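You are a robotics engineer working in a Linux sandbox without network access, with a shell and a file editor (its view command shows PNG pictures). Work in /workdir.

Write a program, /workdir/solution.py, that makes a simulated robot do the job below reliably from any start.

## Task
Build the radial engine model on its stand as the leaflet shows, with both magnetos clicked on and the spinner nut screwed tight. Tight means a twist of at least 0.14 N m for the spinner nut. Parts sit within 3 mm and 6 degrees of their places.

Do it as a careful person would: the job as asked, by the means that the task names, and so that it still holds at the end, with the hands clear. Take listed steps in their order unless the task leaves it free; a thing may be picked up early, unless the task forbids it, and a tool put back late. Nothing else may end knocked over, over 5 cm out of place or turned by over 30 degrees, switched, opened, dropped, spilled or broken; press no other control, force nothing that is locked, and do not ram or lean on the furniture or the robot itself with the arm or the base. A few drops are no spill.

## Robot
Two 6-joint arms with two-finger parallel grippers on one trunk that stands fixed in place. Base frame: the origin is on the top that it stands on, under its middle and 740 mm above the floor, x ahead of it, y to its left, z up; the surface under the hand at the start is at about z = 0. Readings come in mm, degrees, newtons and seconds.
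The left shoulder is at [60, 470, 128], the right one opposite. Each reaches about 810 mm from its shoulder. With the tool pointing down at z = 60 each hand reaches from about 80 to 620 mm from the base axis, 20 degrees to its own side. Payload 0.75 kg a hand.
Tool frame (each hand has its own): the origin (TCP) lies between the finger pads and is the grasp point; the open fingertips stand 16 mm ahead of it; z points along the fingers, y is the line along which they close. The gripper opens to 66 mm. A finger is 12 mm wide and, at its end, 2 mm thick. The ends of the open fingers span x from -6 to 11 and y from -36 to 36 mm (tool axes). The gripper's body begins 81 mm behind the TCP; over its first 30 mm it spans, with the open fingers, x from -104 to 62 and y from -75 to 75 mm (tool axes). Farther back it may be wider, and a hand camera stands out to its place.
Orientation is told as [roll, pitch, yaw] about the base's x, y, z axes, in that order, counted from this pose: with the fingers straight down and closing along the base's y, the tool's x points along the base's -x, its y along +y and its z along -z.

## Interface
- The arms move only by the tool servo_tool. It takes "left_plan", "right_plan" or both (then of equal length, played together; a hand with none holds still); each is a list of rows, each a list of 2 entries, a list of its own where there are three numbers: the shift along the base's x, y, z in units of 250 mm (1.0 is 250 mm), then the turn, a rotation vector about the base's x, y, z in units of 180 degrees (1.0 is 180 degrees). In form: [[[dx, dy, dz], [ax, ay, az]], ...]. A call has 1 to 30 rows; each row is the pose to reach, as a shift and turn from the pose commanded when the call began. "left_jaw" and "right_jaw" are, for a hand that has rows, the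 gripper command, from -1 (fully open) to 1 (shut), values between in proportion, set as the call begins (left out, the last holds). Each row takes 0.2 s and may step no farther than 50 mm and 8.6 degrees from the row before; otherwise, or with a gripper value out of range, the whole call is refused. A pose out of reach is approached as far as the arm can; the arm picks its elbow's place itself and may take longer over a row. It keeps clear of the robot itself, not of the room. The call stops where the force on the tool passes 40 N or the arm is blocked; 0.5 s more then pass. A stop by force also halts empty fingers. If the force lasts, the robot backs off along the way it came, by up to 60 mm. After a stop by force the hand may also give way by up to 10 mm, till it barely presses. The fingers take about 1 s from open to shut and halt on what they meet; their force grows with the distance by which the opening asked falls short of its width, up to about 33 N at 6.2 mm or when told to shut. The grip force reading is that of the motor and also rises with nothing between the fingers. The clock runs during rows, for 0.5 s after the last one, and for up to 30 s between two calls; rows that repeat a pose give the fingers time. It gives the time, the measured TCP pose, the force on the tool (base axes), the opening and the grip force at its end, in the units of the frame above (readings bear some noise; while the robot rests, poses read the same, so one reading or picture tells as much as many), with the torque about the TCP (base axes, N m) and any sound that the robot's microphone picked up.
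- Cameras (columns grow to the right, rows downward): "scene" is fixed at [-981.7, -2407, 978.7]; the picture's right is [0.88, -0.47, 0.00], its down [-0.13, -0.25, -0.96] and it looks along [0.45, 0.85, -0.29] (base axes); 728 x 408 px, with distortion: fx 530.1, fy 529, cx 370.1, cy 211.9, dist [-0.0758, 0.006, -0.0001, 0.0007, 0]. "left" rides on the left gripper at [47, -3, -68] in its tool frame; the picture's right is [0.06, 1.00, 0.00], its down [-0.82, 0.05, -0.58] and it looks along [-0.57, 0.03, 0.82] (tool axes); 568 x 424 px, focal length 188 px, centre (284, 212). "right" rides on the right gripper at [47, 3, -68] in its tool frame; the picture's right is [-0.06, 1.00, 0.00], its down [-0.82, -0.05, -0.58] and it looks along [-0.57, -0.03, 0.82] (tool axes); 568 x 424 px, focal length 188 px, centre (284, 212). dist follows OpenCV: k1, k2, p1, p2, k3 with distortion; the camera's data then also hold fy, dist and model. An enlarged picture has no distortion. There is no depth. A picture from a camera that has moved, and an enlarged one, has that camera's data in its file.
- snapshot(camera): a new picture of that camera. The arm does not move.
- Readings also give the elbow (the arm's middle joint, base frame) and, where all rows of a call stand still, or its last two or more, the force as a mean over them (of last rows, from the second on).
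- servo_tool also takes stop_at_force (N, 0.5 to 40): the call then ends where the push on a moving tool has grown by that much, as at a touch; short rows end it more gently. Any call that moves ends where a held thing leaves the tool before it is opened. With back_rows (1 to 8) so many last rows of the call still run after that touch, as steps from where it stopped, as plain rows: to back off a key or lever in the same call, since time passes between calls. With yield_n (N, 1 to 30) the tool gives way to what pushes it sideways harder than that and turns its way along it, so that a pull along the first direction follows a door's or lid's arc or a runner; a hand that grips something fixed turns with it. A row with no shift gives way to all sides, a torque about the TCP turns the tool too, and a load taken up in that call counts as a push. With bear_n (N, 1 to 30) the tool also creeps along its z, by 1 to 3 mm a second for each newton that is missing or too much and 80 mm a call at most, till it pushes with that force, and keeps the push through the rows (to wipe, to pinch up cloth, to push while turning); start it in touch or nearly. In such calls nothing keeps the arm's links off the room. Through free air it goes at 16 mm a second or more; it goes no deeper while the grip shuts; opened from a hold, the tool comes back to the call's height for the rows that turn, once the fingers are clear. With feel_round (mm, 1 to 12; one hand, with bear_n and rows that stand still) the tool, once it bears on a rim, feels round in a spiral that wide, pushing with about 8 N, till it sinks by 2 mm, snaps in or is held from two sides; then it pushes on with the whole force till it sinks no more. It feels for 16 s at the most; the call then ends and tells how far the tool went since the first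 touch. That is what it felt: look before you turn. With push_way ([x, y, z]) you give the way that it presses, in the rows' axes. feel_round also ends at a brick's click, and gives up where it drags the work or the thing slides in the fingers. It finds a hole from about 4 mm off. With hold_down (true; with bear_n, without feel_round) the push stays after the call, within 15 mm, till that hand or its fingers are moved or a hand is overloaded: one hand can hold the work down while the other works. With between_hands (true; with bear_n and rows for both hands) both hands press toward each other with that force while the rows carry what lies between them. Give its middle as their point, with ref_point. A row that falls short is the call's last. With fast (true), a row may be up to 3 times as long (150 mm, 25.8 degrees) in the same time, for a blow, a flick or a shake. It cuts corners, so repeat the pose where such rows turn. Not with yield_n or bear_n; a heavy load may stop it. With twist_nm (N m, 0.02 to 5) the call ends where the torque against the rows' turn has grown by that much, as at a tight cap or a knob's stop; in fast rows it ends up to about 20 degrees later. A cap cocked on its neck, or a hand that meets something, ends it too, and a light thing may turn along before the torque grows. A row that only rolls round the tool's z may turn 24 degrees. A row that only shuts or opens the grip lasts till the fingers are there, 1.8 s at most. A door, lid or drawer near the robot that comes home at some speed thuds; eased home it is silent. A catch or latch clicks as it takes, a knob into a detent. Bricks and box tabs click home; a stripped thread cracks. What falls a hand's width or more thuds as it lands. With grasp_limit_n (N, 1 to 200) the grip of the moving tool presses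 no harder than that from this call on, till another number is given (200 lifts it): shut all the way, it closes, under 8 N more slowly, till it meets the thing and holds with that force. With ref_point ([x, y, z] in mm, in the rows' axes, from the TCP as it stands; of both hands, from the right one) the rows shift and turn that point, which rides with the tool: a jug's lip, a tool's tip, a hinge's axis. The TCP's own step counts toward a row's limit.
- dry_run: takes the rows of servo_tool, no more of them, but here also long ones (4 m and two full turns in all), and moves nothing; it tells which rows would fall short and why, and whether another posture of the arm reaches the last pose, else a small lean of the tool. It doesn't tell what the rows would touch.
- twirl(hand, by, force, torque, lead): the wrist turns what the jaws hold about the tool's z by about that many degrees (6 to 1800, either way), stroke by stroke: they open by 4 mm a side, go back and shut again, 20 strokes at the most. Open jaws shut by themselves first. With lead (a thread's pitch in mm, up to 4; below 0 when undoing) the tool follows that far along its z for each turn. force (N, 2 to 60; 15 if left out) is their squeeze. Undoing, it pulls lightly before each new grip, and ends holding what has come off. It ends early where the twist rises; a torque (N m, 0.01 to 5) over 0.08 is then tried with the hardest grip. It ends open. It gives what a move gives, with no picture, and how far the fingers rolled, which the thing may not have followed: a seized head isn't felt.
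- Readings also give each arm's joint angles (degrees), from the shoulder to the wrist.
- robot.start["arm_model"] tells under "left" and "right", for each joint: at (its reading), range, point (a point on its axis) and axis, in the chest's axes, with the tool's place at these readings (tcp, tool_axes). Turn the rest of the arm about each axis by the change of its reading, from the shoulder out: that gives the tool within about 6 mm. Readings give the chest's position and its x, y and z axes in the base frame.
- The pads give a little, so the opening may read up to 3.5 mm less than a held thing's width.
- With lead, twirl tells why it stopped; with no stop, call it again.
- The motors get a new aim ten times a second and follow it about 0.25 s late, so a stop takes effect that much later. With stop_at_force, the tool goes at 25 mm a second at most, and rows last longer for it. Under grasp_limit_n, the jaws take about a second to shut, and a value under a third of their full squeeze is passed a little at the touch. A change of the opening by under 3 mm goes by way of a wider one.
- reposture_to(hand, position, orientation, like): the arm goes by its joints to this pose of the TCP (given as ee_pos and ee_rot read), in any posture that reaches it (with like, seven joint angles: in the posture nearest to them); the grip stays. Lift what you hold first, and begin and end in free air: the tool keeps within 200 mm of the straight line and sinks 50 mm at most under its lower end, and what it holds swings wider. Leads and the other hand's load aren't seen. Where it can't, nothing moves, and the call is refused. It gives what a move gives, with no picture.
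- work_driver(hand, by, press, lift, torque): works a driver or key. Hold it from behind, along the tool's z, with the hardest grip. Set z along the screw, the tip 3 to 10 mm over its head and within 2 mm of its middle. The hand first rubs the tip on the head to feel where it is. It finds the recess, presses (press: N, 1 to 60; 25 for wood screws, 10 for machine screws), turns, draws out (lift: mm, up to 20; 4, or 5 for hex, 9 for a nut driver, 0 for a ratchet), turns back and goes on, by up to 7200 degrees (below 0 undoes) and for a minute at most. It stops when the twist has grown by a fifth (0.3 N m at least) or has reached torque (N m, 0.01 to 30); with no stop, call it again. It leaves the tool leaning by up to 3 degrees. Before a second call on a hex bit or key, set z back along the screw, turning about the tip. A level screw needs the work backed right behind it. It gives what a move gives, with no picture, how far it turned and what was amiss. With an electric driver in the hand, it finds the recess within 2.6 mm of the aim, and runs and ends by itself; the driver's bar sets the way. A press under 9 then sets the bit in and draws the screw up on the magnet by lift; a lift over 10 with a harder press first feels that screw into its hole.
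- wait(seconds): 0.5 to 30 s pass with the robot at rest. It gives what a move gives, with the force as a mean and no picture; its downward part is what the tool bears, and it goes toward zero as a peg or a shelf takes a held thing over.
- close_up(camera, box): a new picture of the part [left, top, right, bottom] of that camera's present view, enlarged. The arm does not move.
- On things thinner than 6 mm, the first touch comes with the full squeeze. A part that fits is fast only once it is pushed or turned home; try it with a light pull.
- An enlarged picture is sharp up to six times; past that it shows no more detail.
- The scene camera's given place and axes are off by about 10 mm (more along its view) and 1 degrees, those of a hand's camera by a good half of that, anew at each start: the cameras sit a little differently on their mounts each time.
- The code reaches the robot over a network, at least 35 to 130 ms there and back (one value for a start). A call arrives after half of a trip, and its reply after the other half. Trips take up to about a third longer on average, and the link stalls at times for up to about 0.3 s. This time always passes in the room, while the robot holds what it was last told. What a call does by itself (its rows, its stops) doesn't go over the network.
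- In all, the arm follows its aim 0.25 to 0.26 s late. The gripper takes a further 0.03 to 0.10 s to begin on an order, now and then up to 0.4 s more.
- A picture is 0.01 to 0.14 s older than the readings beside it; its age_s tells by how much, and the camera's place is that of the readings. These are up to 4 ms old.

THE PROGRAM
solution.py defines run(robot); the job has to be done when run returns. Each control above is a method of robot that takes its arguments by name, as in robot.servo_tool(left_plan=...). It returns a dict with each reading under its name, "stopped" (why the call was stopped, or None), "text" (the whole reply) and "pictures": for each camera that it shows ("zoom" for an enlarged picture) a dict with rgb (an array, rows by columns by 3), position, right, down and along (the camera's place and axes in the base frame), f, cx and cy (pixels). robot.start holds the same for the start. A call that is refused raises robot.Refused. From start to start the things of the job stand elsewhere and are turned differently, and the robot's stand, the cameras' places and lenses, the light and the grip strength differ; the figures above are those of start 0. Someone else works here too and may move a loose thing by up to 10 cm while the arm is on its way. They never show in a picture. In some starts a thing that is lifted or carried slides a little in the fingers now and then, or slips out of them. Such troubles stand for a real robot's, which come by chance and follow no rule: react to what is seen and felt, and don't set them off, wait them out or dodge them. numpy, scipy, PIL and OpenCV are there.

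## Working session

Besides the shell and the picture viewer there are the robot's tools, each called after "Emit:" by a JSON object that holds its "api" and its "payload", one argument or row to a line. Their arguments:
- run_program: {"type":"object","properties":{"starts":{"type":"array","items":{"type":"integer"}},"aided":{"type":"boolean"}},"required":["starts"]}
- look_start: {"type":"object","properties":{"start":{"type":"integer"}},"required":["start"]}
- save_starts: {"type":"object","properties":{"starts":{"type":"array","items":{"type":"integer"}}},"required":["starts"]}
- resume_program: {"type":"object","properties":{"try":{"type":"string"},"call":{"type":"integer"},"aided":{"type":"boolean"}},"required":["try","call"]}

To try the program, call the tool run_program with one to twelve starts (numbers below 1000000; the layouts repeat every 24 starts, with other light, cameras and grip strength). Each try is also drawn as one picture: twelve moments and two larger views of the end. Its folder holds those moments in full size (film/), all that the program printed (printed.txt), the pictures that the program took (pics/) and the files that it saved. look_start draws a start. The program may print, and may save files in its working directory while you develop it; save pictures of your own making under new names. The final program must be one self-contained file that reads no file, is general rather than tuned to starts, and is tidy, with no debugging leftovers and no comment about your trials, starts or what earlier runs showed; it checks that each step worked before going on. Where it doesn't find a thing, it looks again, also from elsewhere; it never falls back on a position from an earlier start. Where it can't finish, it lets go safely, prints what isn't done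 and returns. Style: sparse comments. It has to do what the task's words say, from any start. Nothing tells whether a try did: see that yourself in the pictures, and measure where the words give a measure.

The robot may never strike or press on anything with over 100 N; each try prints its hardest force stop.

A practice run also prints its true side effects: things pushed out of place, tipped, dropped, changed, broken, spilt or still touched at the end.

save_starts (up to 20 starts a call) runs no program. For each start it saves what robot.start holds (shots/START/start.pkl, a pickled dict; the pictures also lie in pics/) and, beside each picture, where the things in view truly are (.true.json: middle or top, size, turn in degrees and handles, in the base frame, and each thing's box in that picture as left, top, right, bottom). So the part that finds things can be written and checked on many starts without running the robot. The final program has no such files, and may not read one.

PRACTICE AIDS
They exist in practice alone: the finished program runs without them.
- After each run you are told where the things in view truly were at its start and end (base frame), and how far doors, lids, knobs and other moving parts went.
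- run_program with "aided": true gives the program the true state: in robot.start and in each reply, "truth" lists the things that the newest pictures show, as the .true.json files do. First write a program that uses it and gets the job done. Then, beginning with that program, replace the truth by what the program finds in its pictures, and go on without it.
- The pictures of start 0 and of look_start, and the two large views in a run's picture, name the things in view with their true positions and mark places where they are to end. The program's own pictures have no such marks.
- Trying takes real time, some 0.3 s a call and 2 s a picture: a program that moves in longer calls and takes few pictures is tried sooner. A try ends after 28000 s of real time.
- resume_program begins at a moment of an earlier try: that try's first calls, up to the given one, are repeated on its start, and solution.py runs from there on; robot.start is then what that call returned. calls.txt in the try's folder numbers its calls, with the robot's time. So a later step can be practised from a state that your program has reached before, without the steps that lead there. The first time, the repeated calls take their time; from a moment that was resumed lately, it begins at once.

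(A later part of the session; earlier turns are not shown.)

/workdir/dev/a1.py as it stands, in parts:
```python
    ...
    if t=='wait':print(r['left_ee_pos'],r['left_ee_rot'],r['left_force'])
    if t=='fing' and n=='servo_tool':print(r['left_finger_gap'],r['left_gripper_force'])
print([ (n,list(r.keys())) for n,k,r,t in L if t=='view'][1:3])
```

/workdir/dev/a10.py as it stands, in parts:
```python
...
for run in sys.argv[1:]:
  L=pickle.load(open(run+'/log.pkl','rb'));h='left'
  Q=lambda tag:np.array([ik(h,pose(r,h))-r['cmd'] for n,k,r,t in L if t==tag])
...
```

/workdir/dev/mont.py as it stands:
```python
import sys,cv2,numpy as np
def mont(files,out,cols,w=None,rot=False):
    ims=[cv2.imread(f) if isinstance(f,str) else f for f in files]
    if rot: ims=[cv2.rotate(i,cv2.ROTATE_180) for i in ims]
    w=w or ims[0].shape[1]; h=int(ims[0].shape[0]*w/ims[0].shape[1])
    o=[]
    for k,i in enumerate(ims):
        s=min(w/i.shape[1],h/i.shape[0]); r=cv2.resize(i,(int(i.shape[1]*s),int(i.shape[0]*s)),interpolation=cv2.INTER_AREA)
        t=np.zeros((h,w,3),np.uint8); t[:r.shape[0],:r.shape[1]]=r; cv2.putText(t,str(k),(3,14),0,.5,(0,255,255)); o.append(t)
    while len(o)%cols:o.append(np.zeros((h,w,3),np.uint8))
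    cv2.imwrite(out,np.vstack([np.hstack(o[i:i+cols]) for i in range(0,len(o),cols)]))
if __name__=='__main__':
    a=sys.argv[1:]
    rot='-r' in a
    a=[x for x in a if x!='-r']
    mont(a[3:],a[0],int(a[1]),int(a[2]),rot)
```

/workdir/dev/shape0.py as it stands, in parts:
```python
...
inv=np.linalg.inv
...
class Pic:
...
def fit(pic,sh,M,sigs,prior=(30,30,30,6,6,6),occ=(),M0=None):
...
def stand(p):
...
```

```bash
mkdir -p /workdir/dev/src; cd /workdir/dev/src; cat > 10_geom.py <<'E'
"""Builds the radial engine model on its stand, in the leaflet's order.

Lengths are in mm and angles in degrees; a pose is a 4 x 4 matrix in the base frame.
"""
import itertools

import cv2
import numpy as np
from numpy.linalg import inv, norm
from scipy.optimize import least_squares
from scipy.spatial import ConvexHull
from scipy.spatial.transform import Rotation

EYE = np.eye(4)
UP = np.array([0.0, 0.0, 1.0])


class Trouble(Exception):
    """A step did not work out."""


# ---------------------------------------------------------------- geometry

def shift(x=0.0, y=0.0, z=0.0):
    pose = np.eye(4)
    pose[:3, 3] = x, y, z
    return pose


def turn(x=0.0, y=0.0, z=0.0):
    pose = np.eye(4)
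    pose[:3, :3] = cv2.Rodrigues(np.radians([x, y, z]))[0]
    return pose


def twist(v):
    return shift(*v[:3]) @ turn(*v[3:])


def untwist(pose):
    return np.r_[pose[:3, 3], Rotation.from_matrix(pose[:3, :3]).as_rotvec(degrees=True)]


def flat(x, y, yaw=0.0, z=0.0):
    return shift(x, y, z) @ turn(z=yaw)


def moved(pose, points):
    return np.asarray(points, float) @ pose[:3, :3].T + pose[:3, 3]


def yaw_of(pose):
    return np.degrees(np.arctan2(pose[1, 0], pose[0, 0]))


def tilt_of(pose):
    return np.degrees(np.arccos(np.clip(pose[2, 2], -1, 1)))


def wrap(angle, period=360.0):
    return (angle + period / 2) % period - period / 2


def unit(v):
    return v / np.maximum(norm(v, axis=-1, keepdims=True), 1e-9)


def radial(degrees):
    a = np.radians(degrees)
    return np.stack([np.cos(a), np.sin(a), 0 * a], -1)


def around(n):
    return (np.arange(n) + 0.5) * 360 / n


def pointing(yaw, lean=0.0):
    """Tool orientation: fingers down, camera looking along yaw, tips leaning that way."""
    return turn(z=yaw) @ turn(y=180 - lean)

E
cat > 20_shape.py <<'E'

# ---------------------------------------------------------------- shapes

class Shape:
    """The visible edges of a rigid thing, and convex solids that fill it."""

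    def __init__(self):
        self.points, self.tangents = np.zeros((0, 3)), np.zeros((0, 3))
        self.flanks, self.tubes, self.solids = [], [], []
        self.corners = np.zeros((0, 3))

    def curve(self, points, tangents, at=EYE):
        self.points = np.vstack([self.points, moved(at, points)])
        self.tangents = np.vstack([self.tangents, tangents @ at[:3, :3].T])

    def circle(self, r, z, n, at=EYE):
        self.curve(r * radial(around(n)) + z * UP, radial(around(n) + 90), at)

    def line(self, a, b, n, at=EYE):
        self.curve(np.linspace(a, b, n + 2)[1:-1], np.tile(unit(np.subtract(b, a)), (n, 1)), at)

    def solid(self, corners, at=EYE):
        corners = moved(at, corners)
        middle = (corners.min(0) + corners.max(0)) / 2
        planes = np.unique(ConvexHull(corners).equations.round(5), axis=0)
        self.solids.append((planes, middle, norm(corners - middle, axis=1).max(), corners))
        self.corners = np.vstack([self.corners, corners])

    def box(self, xs, ys, zs, at=EYE):
        self.solid(list(itertools.product(xs, ys, zs)), at)

    def lathe(self, profile, rims=(), flanks=(), at=EYE):
        """A turned body; rims and flanks give the number of edge samples along its profile."""
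        for (r, z), n in zip(profile, rims):
            if n:
                self.circle(r, z, n, at)
        for a, b, n in zip(profile, profile[1:], flanks):
            if n:
                self.flanks.append((a, b, (np.arange(n)[:, None] + 0.5) / n, at, inv(at)))
        self.solid(np.vstack([r * radial(around(24)) + z * UP for r, z in profile]), at)

    def torus(self, radius, r, n):
        self.tubes.append((radius * radial(around(n)) + r * UP, radial(around(n) + 90), r))
        section = np.array([(radius + r * c, 0, r + r * s) for c, s, _ in radial(around(8))])
        for angle in around(18):
            self.solid(np.vstack([section, moved(turn(z=20), section)]), turn(z=angle))

    def outline(self, eye):
        """Edge points and their tangents as seen from eye, hidden ones included."""
        points, tangents = [self.points], [self.tangents]
        for (r0, z0), (r1, z1), steps, at, back in self.flanks:
            x, y, z = moved(back, eye)
            cosine = (r0 + (r1 - r0) * (z - z0) / (z1 - z0)) / (np.hypot(x, y) + 1e-9)
            for sign in (-1, 1):
                angle = np.arctan2(y, x) + sign * np.arccos(np.clip(cosine, -1, 1))
                out = radial(np.degrees(angle)) * (abs(cosine) < 1)
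                a, b = moved(at, [r0 * out + z0 * UP, r1 * out + z1 * UP])
                points.append(a + steps * (b - a))
                tangents.append(np.tile(unit(b - a), (len(steps), 1)))
        for core, along, r in self.tubes:
            sight = eye - core
            sight -= along * (sight * along).sum(1, keepdims=True)
            sine = np.minimum(r / norm(sight, axis=1, keepdims=True), 1)
            side = np.sqrt(1 - sine ** 2) * np.cross(unit(sight), along)
            for sign in (-1, 1):
                points.append(core + r * (sine * unit(sight) + sign * side))
                tangents.append(along)
        return np.vstack(points), np.vstack(tangents)

    def hides(self, points, eye, margin=-0.15):
        hidden = np.zeros(len(points), bool)
        rays = unit(points - eye)
        for planes, middle, size, _ in self.solids:
            to = middle - eye
            near = ~hidden & (to @ to - (rays @ to) ** 2 < (size + 2) ** 2)
            if near.any():
                a = points[near] @ planes[:, :3].T + planes[:, 3] - margin
                b = planes[:, :3] @ eye + planes[:, 3] - margin
                cut = a / (a - b + 1e-12)
                crossed = np.where(a > 0, cut, 0).max(1) < np.where(b > 0, cut, 1).min(1)
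                hidden[near] = crossed & ~((a > 0) & (b > 0)).any(1)
        return hidden

    def distance(self, points, most):
        """Roughly how near the points come, capped at most; negative inside."""
        for planes, middle, size, _ in self.solids:
            near = points[((points - middle) ** 2).sum(1) < (size + max(most, 0)) ** 2]
            if len(near):
                most = min(most, (near @ planes[:, :3].T + planes[:, 3]).max(1).min())
        return most

E
cat > 30_view.py <<'E'

# ---------------------------------------------------------------- seeing

class View:
    """A hand camera's picture with its pose and the fingers that stand in it."""

    def __init__(self, picture, arm, joints):
        self.rgb = np.asarray(picture["rgb"], np.float32)
        self.tones = cv2.GaussianBlur(16 * np.sqrt(self.rgb + 4), (0, 0), 0.8)
        self.size = np.array(self.rgb.shape[1::-1])
        self.focal = picture["f"]
        self.centre = np.array([picture["cx"], picture["cy"]]) - 0.5
        self.arm, self.joints = arm, joints
        self.fingers = finger_shape(arm.gap)
        self.place()

    def place(self):
        self.tool = self.arm.true_pose(self.joints)
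        self.pose = self.tool @ self.arm.mount()
        self.back = inv(self.pose)
        self.eye = self.pose[:3, 3]

    def pixels(self, points):
        local = moved(self.back, points)
        return self.focal * local[..., :2] / np.maximum(local[..., 2:], 1e-3) + self.centre

    def rays(self, pixels):
        across = (np.asarray(pixels, float) - self.centre) / self.focal
        return np.concatenate([across, np.ones_like(across[..., :1])], -1) @ self.pose[:3, :3].T

    def shows(self, points, others=(), border=3):
        pixels = self.pixels(points)
        seen = ((pixels > border) & (pixels < self.size - 1 - border)).all(1)
        for shape, pose in [(self.fingers, self.tool), *others]:
            back = inv(pose)
            seen[seen] = ~shape.hides(moved(back, points[seen]), moved(back, self.eye), 0.4)
        return seen

    def outline(self, shape, pose, others=()):
        """The visible edge points of a thing, their pixels and their normals in the picture."""
        eye = moved(inv(pose), self.eye)
        points, tangents = shape.outline(eye)
        if others is None:
            pixels = self.pixels(moved(pose, points))
            seen = ((pixels > 3) & (pixels < self.size - 4)).all(1)
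        else:
            seen = self.shows(moved(pose, points), others)
            seen[seen] = ~shape.hides(points[seen], eye)
        self.seen = seen  #dbg
        points, tangents = points[seen], tangents[seen]
        pixels = self.pixels(moved(pose, points))
        along = unit(self.pixels(moved(pose, points + 0.05 * tangents)) - pixels)
        return points, pixels, along[:, ::-1] * [1, -1]

    def edges_near(self, pixels, normals, reach):
        """The five likeliest edges across each point: their places along the normal, and strengths."""
        steps = np.arange(-int(reach) - 3, int(reach) + 4)
        across = pixels[:, None] + steps[:, None] * normals[:, None]
        along = (normals[:, ::-1] * [-1, 1])[:, None]
        profile = sum(sample(self.tones, across + k * along) for k in range(-2, 3)) / 5
        slope = norm(profile[:, 2:] - profile[:, :-2], axis=2) / 2
        a, b, c = slope[:, :-2], slope[:, 1:-1], slope[:, 2:]
        peaks = np.where((b >= a) & (b > c), b, 0)
        places = steps[2:-2] + np.clip(0.5 * (a - c) / np.minimum(a - 2 * b + c, -1e-6), -0.5, 0.5)
        best = np.argsort(-peaks * np.exp(-0.5 * (places / reach) ** 2), 1)[:, :5]
        peaks, places = np.take_along_axis(peaks, best, 1), np.take_along_axis(places, best, 1)
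        strengths = peaks ** 2 / (peaks ** 2 + 16) * np.sqrt(peaks / 10)
        return places + (pixels * normals).sum(1, keepdims=True), strengths

    def slopes(self, blur):
        """Products of the picture's gradients (xx, xy, yy), summed over the colours."""
        tones = cv2.GaussianBlur(self.tones, (0, 0), blur) * np.float32(np.hypot(blur, 1.2) / 8)
        gx, gy = cv2.Sobel(tones, -1, 1, 0), cv2.Sobel(tones, -1, 0, 1)
        return np.dstack([(gx * gx).sum(2), (gx * gy).sum(2), (gy * gy).sum(2)])


def sample(image, pixels):
    pixels = np.ascontiguousarray(np.clip(pixels, -9, 9999), np.float32)
    return np.concatenate([cv2.remap(image, pixels[k:k + 30000], None, cv2.INTER_LINEAR,
                                     borderMode=cv2.BORDER_REPLICATE) for k in range(0, len(pixels), 30000)])


def edge_match(slopes, pixels, normals):
    """How well edges in the picture run along each row of outline pixels, from -1 to 1."""
    xx, xy, yy = np.moveaxis(sample(slopes, pixels), -1, 0)
    nx, ny = normals.astype(np.float32).T
    agreement = ((xx - yy) * (nx * nx - ny * ny) + 4 * xy * nx * ny) / (xx + yy + 1e-3)
    agreement = np.maximum(agreement, 0) ** 3 - 0.2
    return (1.25 * agreement * (xx + yy) / (xx + yy + 25)).mean(-1)


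class Fit:
    """Draws a thing's outline onto the edges in the views.

    slack is how far the pose may plausibly be off, as shifts and turns in the axes of about.
    widths are the distances in pixels over which an edge attracts, from coarse to fine.
    """

    def __init__(self, views, shape, pose, slack, widths, others=(), about=None, expected=None):
        expected = pose if expected is None else expected
        about = shift(*expected[:3, 3]) if about is None else about
        prior = np.diag(1 / np.square(np.array(slack, float)))
        back = inv(about)
        for width in widths:
            found = []
            for view in views:
                points, pixels, normals = view.outline(shape, pose, others)
                if len(points):
                    found.append((view, points, normals, *view.edges_near(pixels, normals, 2.5 * width + 1)))
            for _ in range(5):
                stiffness, pull, weights = np.zeros((6, 6)), np.zeros(6), [np.zeros(1)]
                for view, points, normals, places, strengths in found:
                    world = moved(pose, points)
                    gaps = places - (view.pixels(world) * normals).sum(1, keepdims=True)
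                    votes = strengths * np.exp(-0.5 * (gaps / width) ** 2)
                    total = votes.sum(1)
                    local = moved(view.back, world)
                    depth = -(normals * local[:, :2]).sum(1) / local[:, 2]
                    rate = view.focal / local[:, 2:] * np.c_[normals, depth] @ (view.back @ about)[:3, :3]
                    rates = np.c_[rate, np.radians(np.cross(moved(back, world), rate))]
                    weights.append(total / (total + 0.3))
                    weighted = rates.T * weights[-1] / width ** 2
                    stiffness += weighted @ rates
                    pull += weighted @ ((votes * gaps).sum(1) / (total + 1e-9))
                pull += prior @ untwist(back @ expected @ inv(pose) @ about)
                pose = about @ twist(np.linalg.solve(stiffness + prior, pull)) @ back @ pose
        weights = np.concatenate(weights)
        self.pose, self.stiffness = pose, stiffness
        self.count = len(weights) - 1
        self.quality = weights.sum() / max(self.count, 12)


def slide(view, shape, pose, reach, others=(), scales=(1.0,), blur=2.5):
    """Slides an outline over the picture by up to reach pixels; gives the best match and its pose."""
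    points, pixels, normals = view.outline(shape, pose, others)
    if len(points) < 8:
        return -1.0, pose
    every = len(points) // 200 + 1
    middle = moved(pose, points).mean(0)
    anchor = view.pixels(middle)
    steps = np.mgrid[-reach:reach + 1:blur, -reach:reach + 1:blur].reshape(2, -1).T
    slopes = view.slopes(blur)
    scores = np.array([edge_match(slopes, anchor + scale * (pixels[::every] - anchor) + steps[:, None],
                                  normals[::every]) for scale in scales])
    i, k = np.unravel_index(scores.argmax(), scores.shape)
    there = view.eye + view.rays(anchor + steps[k]) * moved(view.back, middle)[2] / scales[i]
    return scores[i, k], shift(*(there - middle)) @ pose

E
cat > 40_arm.py <<'E'

# ---------------------------------------------------------------- moving

UPPER_ARM, ELBOW_STEP, FOREARM, HAND = 300.0, 59.55, 300.0, 199.7
LOWEST = np.array([-150, -95, 26, -165, -95, -169])
HIGHEST = np.array([150, 67, 170, 165, 122, 169])
PLAY = np.array([0.27, 0.52, 0.43, 0.13, 0.10, 0.28])  # how far each joint trails its command
SAG = np.array([0, 0.85, 0.60, 0.65, 0.45, 0])
WIDEST = 66.0


class Link:
    """The robot, with its latest readings."""

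    def __init__(self, robot):
        self.robot, self.now = robot, robot.start

    def call(self, control, **arguments):
        try:
            reply = getattr(self.robot, control)(**arguments)
        except self.robot.Refused as refusal:
            raise Trouble(f"{control} was refused: {refusal}") from refusal
        if "left_ee_pos" in reply:
            self.now = reply
        return reply


class Arm:
    """One arm. Poses given to it and by it are true ones: its calibration is applied here."""

    def __init__(self, link, name):
        self.link, self.name = link, name
        self.side = -1 if name == "left" else 1
        start = link.robot.start
        self.shoulder = np.add(start["arm_model"][name]["point"][1], np.round(start["chest position"]))
        self.lens = start["pictures"][name]
        self.given_mount = inv(self.read_pose()) @ self.camera_pose(self.lens)
        self.errors = np.zeros(18)  # joint offsets, joint flex, camera mount
        self.trail = np.zeros(6)
        self.anchor()

    def reading(self, what):
        return np.array(self.link.now[f"{self.name}_{what}"], float)

    @property
    def gap(self):
        return float(self.reading("finger_gap"))

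    def read_pose(self):
        pose = shift(*self.reading("ee_pos"))
        pose[:3, :3] = Rotation.from_euler("xyz", self.reading("ee_rot"), degrees=True).as_matrix()
        return pose @ turn(y=180)

    @staticmethod
    def camera_pose(picture):
        pose = shift(*picture["position"])
        axes = np.array([picture["right"], picture["down"], picture["along"]]).T
        pose[:3, :3] = Rotation.from_matrix(axes).as_matrix()
        return pose

    def forward(self, q):
        return (shift(*self.shoulder) @ turn(z=self.side * q[0]) @ turn(y=q[1])
                @ shift(ELBOW_STEP, 0, UPPER_ARM) @ turn(y=q[2]) @ shift(z=FOREARM)
                @ turn(z=self.side * q[3]) @ turn(y=q[4]) @ shift(z=HAND) @ turn(z=self.side * q[5]))

    def inverse(self, pose):
        """Joint angles for a pose; one out of reach gives a straight elbow."""
        x, y, z = pose[:3, 3] - HAND * pose[:3, 2] - self.shoulder
        upper, kink = np.hypot(UPPER_ARM, ELBOW_STEP), np.arctan2(ELBOW_STEP, UPPER_ARM)
        cosine = (x * x + y * y + z * z - upper ** 2 - FOREARM ** 2) / (2 * upper * FOREARM)
        bend = np.arccos(np.clip(cosine, -1, 1))
        rise = np.arctan2(np.hypot(x, y), z) - np.arctan2(FOREARM * np.sin(bend), upper + FOREARM * np.cos(bend))
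        waist, shoulder, elbow = np.degrees([np.arctan2(y, x), rise - kink, bend + kink])
        w = (turn(z=waist) @ turn(y=shoulder + elbow)).T @ pose
        wrist = np.degrees([np.arctan2(w[1, 2], w[0, 2]), np.arccos(np.clip(w[2, 2], -1, 1)),
                            np.arctan2(w[2, 1], -w[2, 0])])
        return np.r_[waist, shoulder, elbow, wrist] * [self.side, 1, 1, self.side, 1, self.side]

    def load(self, q):
        """Each joint's share of the arm's weight."""
        upper, fore, roll, pitch = np.radians([q[1] + 11.3, q[1] + q[2], q[3], q[4]])
        out = np.sin(fore) * np.cos(pitch) + np.cos(fore) * np.sin(pitch) * np.cos(roll)
        return np.array([0, np.sin(upper) + 0.55 * np.sin(fore) + 0.12 * out, np.sin(fore) + 0.22 * out,
                         -np.sin(roll) * np.sin(pitch), out, 0])

    def bias(self, q):
        return self.errors[:6] + self.errors[6:12] * self.load(q)

    def mount(self):
        return self.given_mount @ twist(self.errors[12:])

    def true_pose(self, q):
        return self.forward(q + self.bias(q))

    def joints_for(self, pose):
        q = self.inverse(pose)
        return q - self.bias(q - self.errors[:6])

    def joints(self):
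        return self.inverse(self.read_pose())

    def pose(self):
        return self.true_pose(self.joints())

    def leeway(self, pose):
        """Degrees left to the nearest joint limit; negative where the pose is out of reach."""
        q = self.joints_for(pose)
        return min((q - LOWEST).min(), (HIGHEST - q).min())

    def anchor(self, share=1.0):
        """Re-estimates the standing command from where the arm has come to rest."""
        q = self.joints()
        estimate = q + self.trail - SAG * self.load(q)
        self.command = estimate if share == 1 else self.command + share * (estimate - self.command)

    def play(self, path, gap=None, **options):
        """Goes through joint targets, one a row, leading each by its friction and sag."""
        before, commands = self.command - self.trail + SAG * self.load(self.command), []
        for q in path:
            self.trail = np.clip(self.trail + 12 * np.where(abs(q - before) > 0.03, q - before, 0), -PLAY, PLAY)
            commands.append(q + self.trail - SAG * self.load(q))
            before = q
        if gap is not None:
            options[f"{self.name}_jaw"] = float(np.clip(1 - 2 * gap / WIDEST, -1, 1))
        for k in range(0, len(commands), 30):
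            start, rows = self.forward(self.command), []
            for self.command in commands[k:k + 30]:
                pose = self.forward(self.command)
                rows.append([((pose[:3, 3] - start[:3, 3]) / 250).tolist(),
                             (untwist(pose @ inv(start))[3:] / 180).tolist()])
            reply = self.link.call("servo_tool", **{f"{self.name}_plan": rows}, **options)
            if reply["stopped"] or "out of reach" in reply["text"]:
                self.trail = np.zeros(6)
                self.anchor()
                return False
        return True

    def steps(self, a, b, pace=1.0):
        """Joint targets from a to b, short enough for rows."""
        poses = [self.forward(q) for q in np.linspace(a, b, 7)]
        moves = np.array([untwist(inv(p) @ q) for p, q in zip(poses, poses[1:])])
        longest = max(norm(moves[:, :3], axis=1).max() / 34, norm(moves[:, 3:], axis=1).max() / 6.2)
        return list(np.linspace(a, b, int(6 * longest / pace) + 2)[1:])

    def go(self, *poses, pace=1.0, rest=1, **options):
        path = [self.joints()]
        for pose in poses:
            path += self.steps(path[-1], self.joints_for(pose), pace)
        path.insert(-1, 0.25 * path[-2] + 0.75 * path[-1])
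        return self.play(path[1:] + path[-1:] * rest, **options)

    def jaws(self, gap, rows=4, **options):
        options[f"{self.name}_plan"] = [[[0, 0, 0], [0, 0, 0]]] * rows
        options[f"{self.name}_jaw"] = float(np.clip(1 - 2 * gap / WIDEST, -1, 1))
        return self.link.call("servo_tool", **options)

    def look(self, points=None, box=None):
        """A picture: the whole view, a box of it, or enlarged round the given points."""
        size = np.array(self.lens["rgb"].shape[1::-1])
        if points is not None:
            local = moved(inv(self.pose() @ self.mount()), points)
            pixels = self.lens["f"] * local[:, :2] / np.maximum(local[:, 2:], 5) + [self.lens["cx"], self.lens["cy"]]
            low, high = np.clip(pixels.min(0) - 8, 0, size), np.clip(pixels.max(0) + 8, 0, size)
            half = size / 2 * np.clip(((high - low) / size).max(), 1 / 6, 1)
            middle = np.clip((low + high) / 2, half, size - half)
            box = np.r_[middle - half, middle + half] if half[0] < 0.45 * size[0] else None
        if box is None:
            picture = self.link.call("snapshot", camera=self.name)["pictures"][self.name]
        else:
            box = [int(round(v)) for v in box]
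            picture = self.link.call("close_up", camera=self.name, box=box)["pictures"]["zoom"]
        read = self.camera_pose(picture) @ inv(self.given_mount)
        read[:3, 3] = self.reading("ee_pos")
        return View(picture, self, self.inverse(read))

E
cat > 25_parts.py <<'E'

def finger_shape(gap):
    shape = Shape()
    for sign in (-1, 1):
        corners = np.array([(10.2, 0.1, 14.7), (1.0, 0.1, 13.6), (-21.8, 5.3, -53.0), (15.4, 32.4, -31.4),
                            (-25, 5, -82), (23, 7, -40), (23, 7, -82), (18, 70, -40), (18, 70, -82), (-22, 70, -82)])
        corners[:, 1] = sign * (corners[:, 1] + gap / 2)
        for a, b, n in ((0, 1, 8), (1, 2, 25), (0, 3, 25)):
            shape.line(corners[a], corners[b], n)
        shape.solid(corners)
    return shape


def stand_shape():
    shape = Shape()
    shape.lathe([(90, 0), (90, 18.2), (87.2, 21.6)], (70, 70, 70), (2,))
    shape.lathe([(71.3, 21.6), (71.3, 25.5), (69.2, 27.5)], (60, 0, 60))
    shape.lathe([(42, 35.9), (42, 40.4)], (45, 45), (1,))
    shape.lathe([(17.5, 40.4), (17.5, 51)], (0, 30))
    shape.lathe([(3.85, 51), (3.85, 136.5), (3, 137.7)], (0, 0, 10), (20,))
    for sign in (-1, 1):
        shape.lathe([(2, 51), (2, 55)], (6,), (2,), shift(11.5 * sign))
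    top = [(22.8, 0, 50.9), (41.35, 6.66, 50.9), (41.35, -6.66, 50.9)]
    foot = np.array([(19, 0, 40.4), (40.6, 7.9, 40.4), (40.6, -7.9, 40.4)])
    for k in range(9):
        shape.lathe([(2.33, 40.4), (2.33, 47)], (), (2,), turn(z=90 + 40 * k) @ shift(31))
        wedge = turn(z=110 + 40 * k)
        for i in range(3):
            shape.line(top[i], top[i - 1], 4, wedge)
            shape.line(foot[i], foot[i] + 7 * UP, 2, wedge)
        shape.solid(np.vstack([top, foot, foot + 7 * UP]), wedge)
    return shape


STAND = stand_shape()

E
cat > 50_calib.py <<'E'

# ---------------------------------------------------------------- calibration

ERROR_SLACK = np.r_[[3.0] * 6, 1e-3, 0.2, 0.2, 0.4, 0.3, 1e-3, [5.0] * 3, [0.6] * 3]
FREE = (30, 30, 30, 6, 6, 6)


def spot_stand(view):
    """The likeliest place of the stand by its colours: blue within black within brown, on a light bench."""
    step = 4
    grid = np.stack([*np.mgrid[-60:620:step, -340:480:step], np.full((170, 205), 32)], -1)
    seen = view.shows(grid.reshape(-1, 3)).reshape(grid.shape[:2]).astype(np.float32)
    logs = np.log(sample(view.rgb, view.pixels(grid)) + 8)
    distance = step * np.hypot(*np.mgrid[-32:33, -32:33])

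    def band(values, inner, outer):
        kernel = ((distance >= inner) & (distance < outer)).astype(np.float32)
        kernel /= kernel.sum()
        share = cv2.filter2D(seen, -1, kernel)
        return np.where(share > 0.45, cv2.filter2D(values * seen, -1, kernel) / (share + 1e-6), np.nan)

    blue, light = logs[..., 2] - logs[..., 0], logs.mean(2)
    score = np.minimum.reduce([band(blue, 0, 36) - band(blue, 48, 66), band(blue, 48, 66) - band(blue, 72, 88),
                               (band(light, 104, 126) - band(light, 48, 88)) / 2])
    score = np.nan_to_num(score, nan=-1)
    best = np.unravel_index(score.argmax(), score.shape)
    return score[best], flat(*grid[best][:2])


def fit_stand(view, pose, reach, any_yaw=False, others=()):
    """The stand as an arm that is not yet calibrated sees it."""
    pose = slide(view, STAND, pose, reach, others, (0.9, 0.95, 1, 1.05, 1.1), 3)[1]
    if any_yaw:
        fits = [Fit([view], STAND, pose @ turn(z=yaw), FREE, (6, 4, 2.5, 1.5), others) for yaw in range(0, 40, 8)]
        pose = max(fits, key=lambda fit: fit.quality).pose
    return Fit([view], STAND, pose, FREE, (6, 4, 3, 2, 1.5, 1), others)


class Calibration:
    """Joint offsets, flex and camera mounts from sights of the stand and of the fingers."""

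    def __init__(self, arms, stand):
        self.arms, self.stand = arms, stand
        self.sights = []

    def add(self, view, fit, fingers=False):
        floor = np.diag(np.square([0.6] * 3 + [0.4] * 3 if fingers else [0.15] * 3 + [0.05] * 3))
        weight = np.linalg.cholesky(inv(inv(fit.stiffness + 1e-4 * np.eye(6)) + floor)).T
        self.sights.append((view.arm, view.joints, view.back @ fit.pose, weight, fingers))

    def misfits(self):
        for arm, q, seen, weight, fingers in self.sights:
            tool = arm.true_pose(q)
            found, expected = tool @ arm.mount() @ seen, tool if fingers else self.stand
            yield weight @ np.r_[found[:3, 3] - expected[:3, 3], untwist(found @ inv(expected))[3:]]

    def solve(self):
        def residuals(v):
            self.stand = flat(*v[:3])
            for arm, errors in zip(self.arms, v[3:].reshape(2, -1)):
                arm.errors = errors * ERROR_SLACK
            return np.concatenate([v[3:], *(m / (1 + m @ m / 30) ** 0.25 for m in self.misfits())])

        guess = np.concatenate([self.stand[:2, 3], [yaw_of(self.stand)], *(a.errors / ERROR_SLACK for a in self.arms)])
        residuals(least_squares(residuals, guess, method="lm", max_nfev=8 * len(guess)).x)

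E
cat > ../hook.py <<'E'


# ---- dev only
import pickle as _pk, time as _tm, traceback as _tb
LOG=[];VIEWS=[];NOTES=[];EXTRA={}
np.set_printoptions(precision=2,suppress=True,linewidth=200,legacy='1.25')
_t0=_tm.time()
def note(*a):
    t=next((r['time'] for n,k,r in LOG[::-1] if 'time' in r),0)
    s='[c%d v%d t%.0f] '%(len(LOG)-1,len(VIEWS)-1,t)+' '.join('%.2f'%x if isinstance(x,(float,np.floating)) else str(x) for x in a)
    NOTES.append(s)
    if LOG: open('notes.txt','a').write(s+'\n')
    else: print(s)
class _Rec:
    def __init__(s,robot):
        s._r=robot;s.start=robot.start;s.Refused=robot.Refused;LOG.append(('start',{},s._strip(robot.start)))
    def _strip(s,r):
        o=dict(r);o['pictures']={k:{a:b for a,b in v.items() if a!='rgb'} for k,v in r.get('pictures',{}).items()};return o
    def __getattr__(s,n):
        def f(**k):
            try: r=getattr(s._r,n)(**k)
            except s.Refused as e:
                LOG.append((n,k,{'text':'refused '+str(e)}));note('REFUSED',n,e);raise
            LOG.append((n,k,s._strip(r)))
            odd=[l for l in r['text'].split('\n') if not l.startswith(('left_','right_','time','chest','left joints','right joints'))]
            if n not in('snapshot','close_up') and (odd or r['stopped']): note('  >',n,r['stopped'],' | '.join(odd))
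            return r
        return f
_vi=View.__init__
def _vinit(s,picture,arm,joints):
    _vi(s,picture,arm,joints)
    if LOG:
        s.id=len(VIEWS);VIEWS.append(dict(arm=arm.name,joints=joints,gap=arm.gap,errors=arm.errors.copy(),mount=arm.given_mount,call=len(LOG)-1,png=cv2.imencode('.png',picture['rgb'],[cv2.IMWRITE_PNG_COMPRESSION,1])[1],pic={k:v for k,v in picture.items() if k!='rgb'}))
View.__init__=_vinit
_run=run
def run(robot):
    try: _run(_Rec(robot))
    except Exception: note(_tb.format_exc());print(_tb.format_exc()[-600:])
    finally:
        note('real s',_tm.time()-_t0,'cpu',_tm.process_time());_pk.dump((LOG,VIEWS,EXTRA),open('log.pkl','wb'))
E
cat > ../build.sh <<'E'
#!/bin/bash
# build.sh [exp.py] : dev build with logging ; build.sh final : clean build
cd /workdir/dev
if [ "$1" = final ]; then cat src/*.py | grep -v '#dbg$' > ../solution.py
else cat src/*.py $@ hook.py > ../solution.py; cp ../solution.py sol.py; fi
python3 -m py_compile ../solution.py
E
chmod +x ../build.sh
cat > ../x1.py <<'E'
def station(arm,heading,r,z,lean,yaw=0):
    h=arm.side*heading
    return shift(*(arm.shoulder*[1,1,0]+r*radial(h)+z*UP))@pointing(h+yaw,lean)
def facing(arm,point,yaw,lean,dist):
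    R=pointing(yaw,lean);cam=R@arm.mount()
    return shift(*(point-dist*cam[:3,2]-cam[:3,3]))@R
def setup(robot):
    link=Link(robot);L,R=arms=[Arm(link,'left'),Arm(link,'right')]
    R.go(station(R,15,260,250,0));R.anchor()
    L.go(station(L,58,400,260,8));L.anchor()
    v=L.look();sc,st=spot_stand(v);note('spot',sc,st[:2,3])
    v=L.look(moved(st,STAND.corners*1.15));f=fit_stand(v,st,40,True);note(f.quality,untwist(f.pose))
    cal=Calibration(arms,flat(*f.pose[:2,3],yaw_of(f.pose)));cal.add(v,f)
    EXTRA['stand']=[v.id];EXTRA['fing']=[]
    for arm in arms:
        d=cal.stand[:2,3]-arm.shoulder[:2];h=np.degrees(np.arctan2(d[1],d[0]))
        for k,(yaw,lean) in enumerate([(0,25),(-45,10),(-100,0),(0,0),(45,10),(100,0)] if arm is L else [(0,30),(-35,20),(-60,10),(0,5),(35,20),(60,10)]):
            for dist in range(250,520,15):
                p=facing(arm,moved(cal.stand,[0,0,45]),h+yaw,lean,dist)
                if arm.leeway(p)>2 and p[2,3]>165:break
            else: note('skip',yaw);continue
            arm.go(p,rest=2);arm.anchor()
            v=arm.look(moved(cal.stand,STAND.corners*1.15));f=fit_stand(v,cal.stand,50);cal.add(v,f);EXTRA['stand'].append(v.id)
            note(arm.name,dist,f.quality,untwist(inv(cal.stand)@f.pose));cal.solve()
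            if k==3:
                for g in(66,40,16):
                    arm.jaws(g);v=arm.look(box=[95,130,473,412]);EXTRA['fing'].append(v.id)
                arm.jaws(66)
        arm.go(station(arm,15,260,250,0));arm.anchor()
    note(L.errors,R.errors,untwist(cal.stand),np.array([norm(m) for m in cal.misfits()]))
    EXTRA['errors']={a.name:a.errors for a in arms};EXTRA['standpose']=cal.stand
    return link,L,R,cal
def survey(L,R):
    EXTRA['survey']=[]
    for arm in L,R:
        for s in[(15,240,250,-8),(5,390,250,18),(38,390,250,18),(72,390,250,15),(62,250,250,-5)]:
            arm.go(station(arm,*s),rest=2);arm.anchor()
            for b in([0,0,284,212],[284,0,568,212],[170,110,398,280]): EXTRA['survey'].append(arm.look(box=b).id)
        arm.go(station(arm,15,260,250,0))
E
cat > ../x2.py <<'E'
def run(robot):
    link,L,R,cal=setup(robot)
    survey(L,R)
    T={'cyl':(L,231,271,15,45),'spin':(L,408,402,15,35),'gear':(L,230,461,11,25),'prop':(L,499,129,7,100),'exh':(R,430,-80,6,90),'crank':(R,201,-34,15,46),'ign':(R,253,-163,10,62),'spacer':(R,363,-252,6,14),'mag':(R,338,-286,10,25)}
    last=L
    for n,(arm,x,y,z,r) in T.items():
        if arm is not last: last.go(station(last,15,260,250,0))
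        last=arm;c=np.array([x,y,z]);d=c[:2]-arm.shoulder[:2];h=np.degrees(np.arctan2(d[1],d[0]));EXTRA[n]=[]
        for yaw,lean in[(-140,10),(-75,20),(-40,-5),(0,-25),(0,25),(45,0),(85,20),(150,-5)]:
            for dist in range(130,450,10):
                p=facing(arm,c,h+yaw,lean,dist)
                if arm.leeway(p)>2 and p[2,3]>(165 if norm(p[:2,3]-cal.stand[:2,3])<130 else 100) and norm(p[:2,3]-arm.shoulder[:2])>170 and norm(p[:2,3])>170 and p[0,3]<500:break
            else: continue
            up=lambda p:shift(z=max(0,165-p[2,3]))@p
            if arm.leeway(up(p))<0:continue
            arm.go(up(arm.pose()),up(p),p,rest=2);arm.anchor()
            EXTRA[n].append(arm.look(c+np.vstack([r*radial(around(8))+k*z*UP for k in(-1,1)])).id)
E
cd ..; ./build.sh x1.py x2.py; python3 - <<'E'
from shape0 import *
for f,u,z,ref,ur in(('010',(206,90),10,(345,358,15),(248,145)),('014',(413,335),5,(363,-252,6),(381,185))):
    p=Pic(f'../runs/005_start3/pics/{f}_zoom.png')
    def g(u,z):
        d=p.T[:3,:3]@np.r_[(u-p.c)/p.f,1];return p.T[:3,3]+d*(z-p.T[2,3])/d[2]
    print(g(u,z),g(ur,ref[2]),ref)
E
```

```text
[492.34 387.16  10.  ] [439.17 303.96  15.  ] (345, 358, 15)
[ 323.67 -278.52    5.  ] [ 374.63 -251.24    6.  ] (363, -252, 6)
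```

```bash
cd /workdir/dev; sed -i "s/(L,408,402,15,35)/(L,493,388,15,28)/; s/(R,338,-286,10,25)/(R,313,-279,10,20)/" x2.py; ./build.sh x1.py x2.py
```

```text
(no output)
```

Emit:
{"api": "run_program", "payload": {
  "starts": [3]
}}

```text
start 3: the program ran to its end; ended at 366 s after 195 calls; force stops 0; side effects: none; picture: runs/008_start3/film.png
truly, at the start (base frame, mm): engine stand middle [330.0, 130.0, 69.0], turned -90.0 degrees; exhaust ring middle [430.0, -80.0, 6.0], turned -90.0 degrees; engine cylinder middle [150.0, 101.0, 15.0], turned -3.0 degrees; engine cylinder middle [231.0, 271.0, 15.0], turned 13.0 degrees; engine cylinder middle [134.0, 179.0, 15.0], turned 25.0 degrees; engine cylinder middle [345.0, 358.0, 15.0], turned 130.0 degrees; engine cylinder middle [296.0, 566.0, 15.0], turned 157.0 degrees; engine cylinder middle [440.0, 305.0, 15.0], turned 131.0 degrees; engine cylinder middle [129.0, 354.0, 15.0], turned -175.0 degrees; engine cylinder middle [580.0, 480.0, 15.0], turned -109.0 degrees; engine cylinder middle [331.0, 475.0, 15.0], turned -37.0 degrees; front crankcase middle [201.0, -34.0, 15.0], turned -174.0 degrees; ignition ring middle [253.0, -163.0, 10.0], turned -87.0 degrees; gear housing middle [230.0, 461.0, 11.0], turned 165.0 degrees; brass spacer middle [363.0, -252.0, 6.0], turned 134.0 degrees; wooden propeller middle [499.0, 129.0, 7.0], turned -88.0 degrees
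truly, at the end (base frame, mm): engine stand middle [330.0, 130.0, 69.0], turned -90.0 degrees; exhaust ring middle [430.0, -80.0, 6.0], turned -90.0 degrees; engine cylinder middle [150.0, 101.0, 15.0], turned -3.0 degrees; engine cylinder middle [231.0, 271.0, 15.0], turned 13.0 degrees; engine cylinder middle [134.0, 179.0, 15.0], turned 25.0 degrees; engine cylinder middle [345.0, 358.0, 15.0], turned 130.0 degrees; engine cylinder middle [296.0, 566.0, 15.0], turned 157.0 degrees; engine cylinder middle [440.0, 305.0, 15.0], turned 131.0 degrees; engine cylinder middle [129.0, 354.0, 15.0], turned -175.0 degrees; engine cylinder middle [580.0, 480.0, 15.0], turned -109.0 degrees; engine cylinder middle [331.0, 475.0, 15.0], turned -37.0 degrees; front crankcase middle [201.0, -34.0, 15.0], turned -174.0 degrees; ignition ring middle [253.0, -163.0, 10.0], turned -87.0 degrees; gear housing middle [230.0, 461.0, 11.0], turned 165.0 degrees; brass spacer middle [363.0, -252.0, 6.0], turned 134.0 degrees; wooden propeller middle [499.0, 129.0, 7.0], turned -88.0 degrees
```

```bash
cd /workdir; cat $(ls -d runs/* | tail -1)/notes.txt
```

```text
[c3 v0 t7] spot 0.25 [340. 124.]
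[c4 v1 t7] 0.73 [339.73 128.05   4.36  -0.04  -2.83  28.  ]
[c6 v2 t10] left 325 0.73 [-11.06   2.42   5.28  -0.02  -3.07  -0.77]
[c8 v3 t13] left 265 0.74 [ 2.94  1.11 -1.94  0.15 -0.84  0.08]
[c10 v4 t17] left 250 0.74 [-0.38 -0.52  0.25  0.09  0.41 -0.16]
[c12 v5 t22] left 250 0.74 [-0.58  0.49  0.04  0.11  0.08  0.02]
[c21 v9 t33] left 265 0.75 [ 0.38 -0.21  0.01  0.14  0.3   0.04]
[c23 v10 t37] left 250 0.74 [-0.64  0.74 -0.13  0.2   0.16 -0.  ]
[c26 v11 t45] right 370 0.73 [15.69  5.11  7.17 -1.15 -1.53  1.99]
[c28 v12 t48] right 295 0.76 [-1.27  4.03  1.35  0.81 -0.11  0.22]
[c28 v12 t48] skip -60
[c30 v13 t52] right 250 0.76 [ 1.51  1.24 -0.04  0.12  0.01 -0.05]
[c39 v17 t63] right 295 0.76 [ 0.52  1.16 -0.18 -0.1   0.1  -0.06]
[c39 v17 t63] skip 60
[c40 v17 t67] [-1.05 -0.39  0.45  2.9   1.28  1.35 -0.    0.16  0.   -0.33  0.09 -0.    0.85  0.74  1.98 -0.88  0.28  0.11] [-0.78 -0.55  0.48  2.12  1.5  -0.25 -0.    0.14 -0.02  0.16 -0.13  0.    3.81 -3.78 -0.52 -0.94  0.03 -0.05] [324.85 128.92   0.     0.     0.    30.14] [3.33 1.53 2.16 1.68 2.52 3.9  3.02 1.39 1.08 1.56 1.36]
[c195 v99 t366] real s 214.45 cpu 8.88
```

```bash
cd /workdir/dev; cat > off.py <<'E'
import pickle,glob,sys,types
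import sol
from sol import *
from mont import mont
class Run:
    def __init__(s,d):
        if not d.startswith('/'): d=sorted(glob.glob('/workdir/runs/'+d+'*'))[0]
        s.dir=d;s.log,s.views,s.extra=pickle.load(open(d+'/log.pkl','rb'))
        st=dict(s.log[0][2])
        if 'arm_model' not in st: st=s.extra['start']
        for k in('left','right'): st['pictures'][k]['rgb']=np.zeros((424,568,3))
        s.link=Link(types.SimpleNamespace(start=st));s.arms={k:Arm(s.link,k) for k in('left','right')}
    def view(s,i,errors=None):
        v=s.views[i];a=s.arms[v['arm']];a.errors=v['errors'] if errors is None else errors[v['arm']];a.given_mount=v['mount']
        s.link.now={v['arm']+'_finger_gap':v['gap']}
        w=View(dict(v['pic'],rgb=cv2.imdecode(v['png'],1)),a,v['joints']);w.id=i;w.gap=v['gap'];return w
def draw(v,items=(),k=1,crop=None):
    im=cv2.resize(v.rgb[...,::-1].astype(np.uint8),None,fx=k,fy=k,interpolation=cv2.INTER_CUBIC)
    for it in items:
        P,u,n=v.outline(it[0],it[1],[x for x in items if x is not it])
        if not len(P):continue
        c,st=v.edges_near(u,n,3);w=(st*np.exp(-.5*(c-(u*n).sum(1,keepdims=True))**2)).sum(1)
        for p,ww in zip((u+.5)*k-.5,w): cv2.circle(im,tuple(int(x) for x in p*16),int(9*k+3),(0,255,0) if ww>.3 else (0,0,255),-1,cv2.LINE_AA,4)
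    return cv2.rotate(im,cv2.ROTATE_180)
E
python3 - <<'E'
from off import *
r=Run('008');print({k:len(v) for k,v in r.extra.items()})
X=r.extra
mont([draw(r.view(i)) for i in X['cyl'][:6]+X['spin'][:2]+X['gear'][:2]+X['prop'][:2]+X['ign'][:2]+X['crank'][2:3]+X['mag'][1:2]],'m.png',4,450)
E
```

```text
{'stand': 11, 'fing': 6, 'errors': 2, 'standpose': 4, 'survey': 30, 'cyl': 7, 'spin': 6, 'gear': 4, 'prop': 3, 'exh': 4, 'crank': 5, 'ign': 8, 'spacer': 8, 'mag': 7}
```

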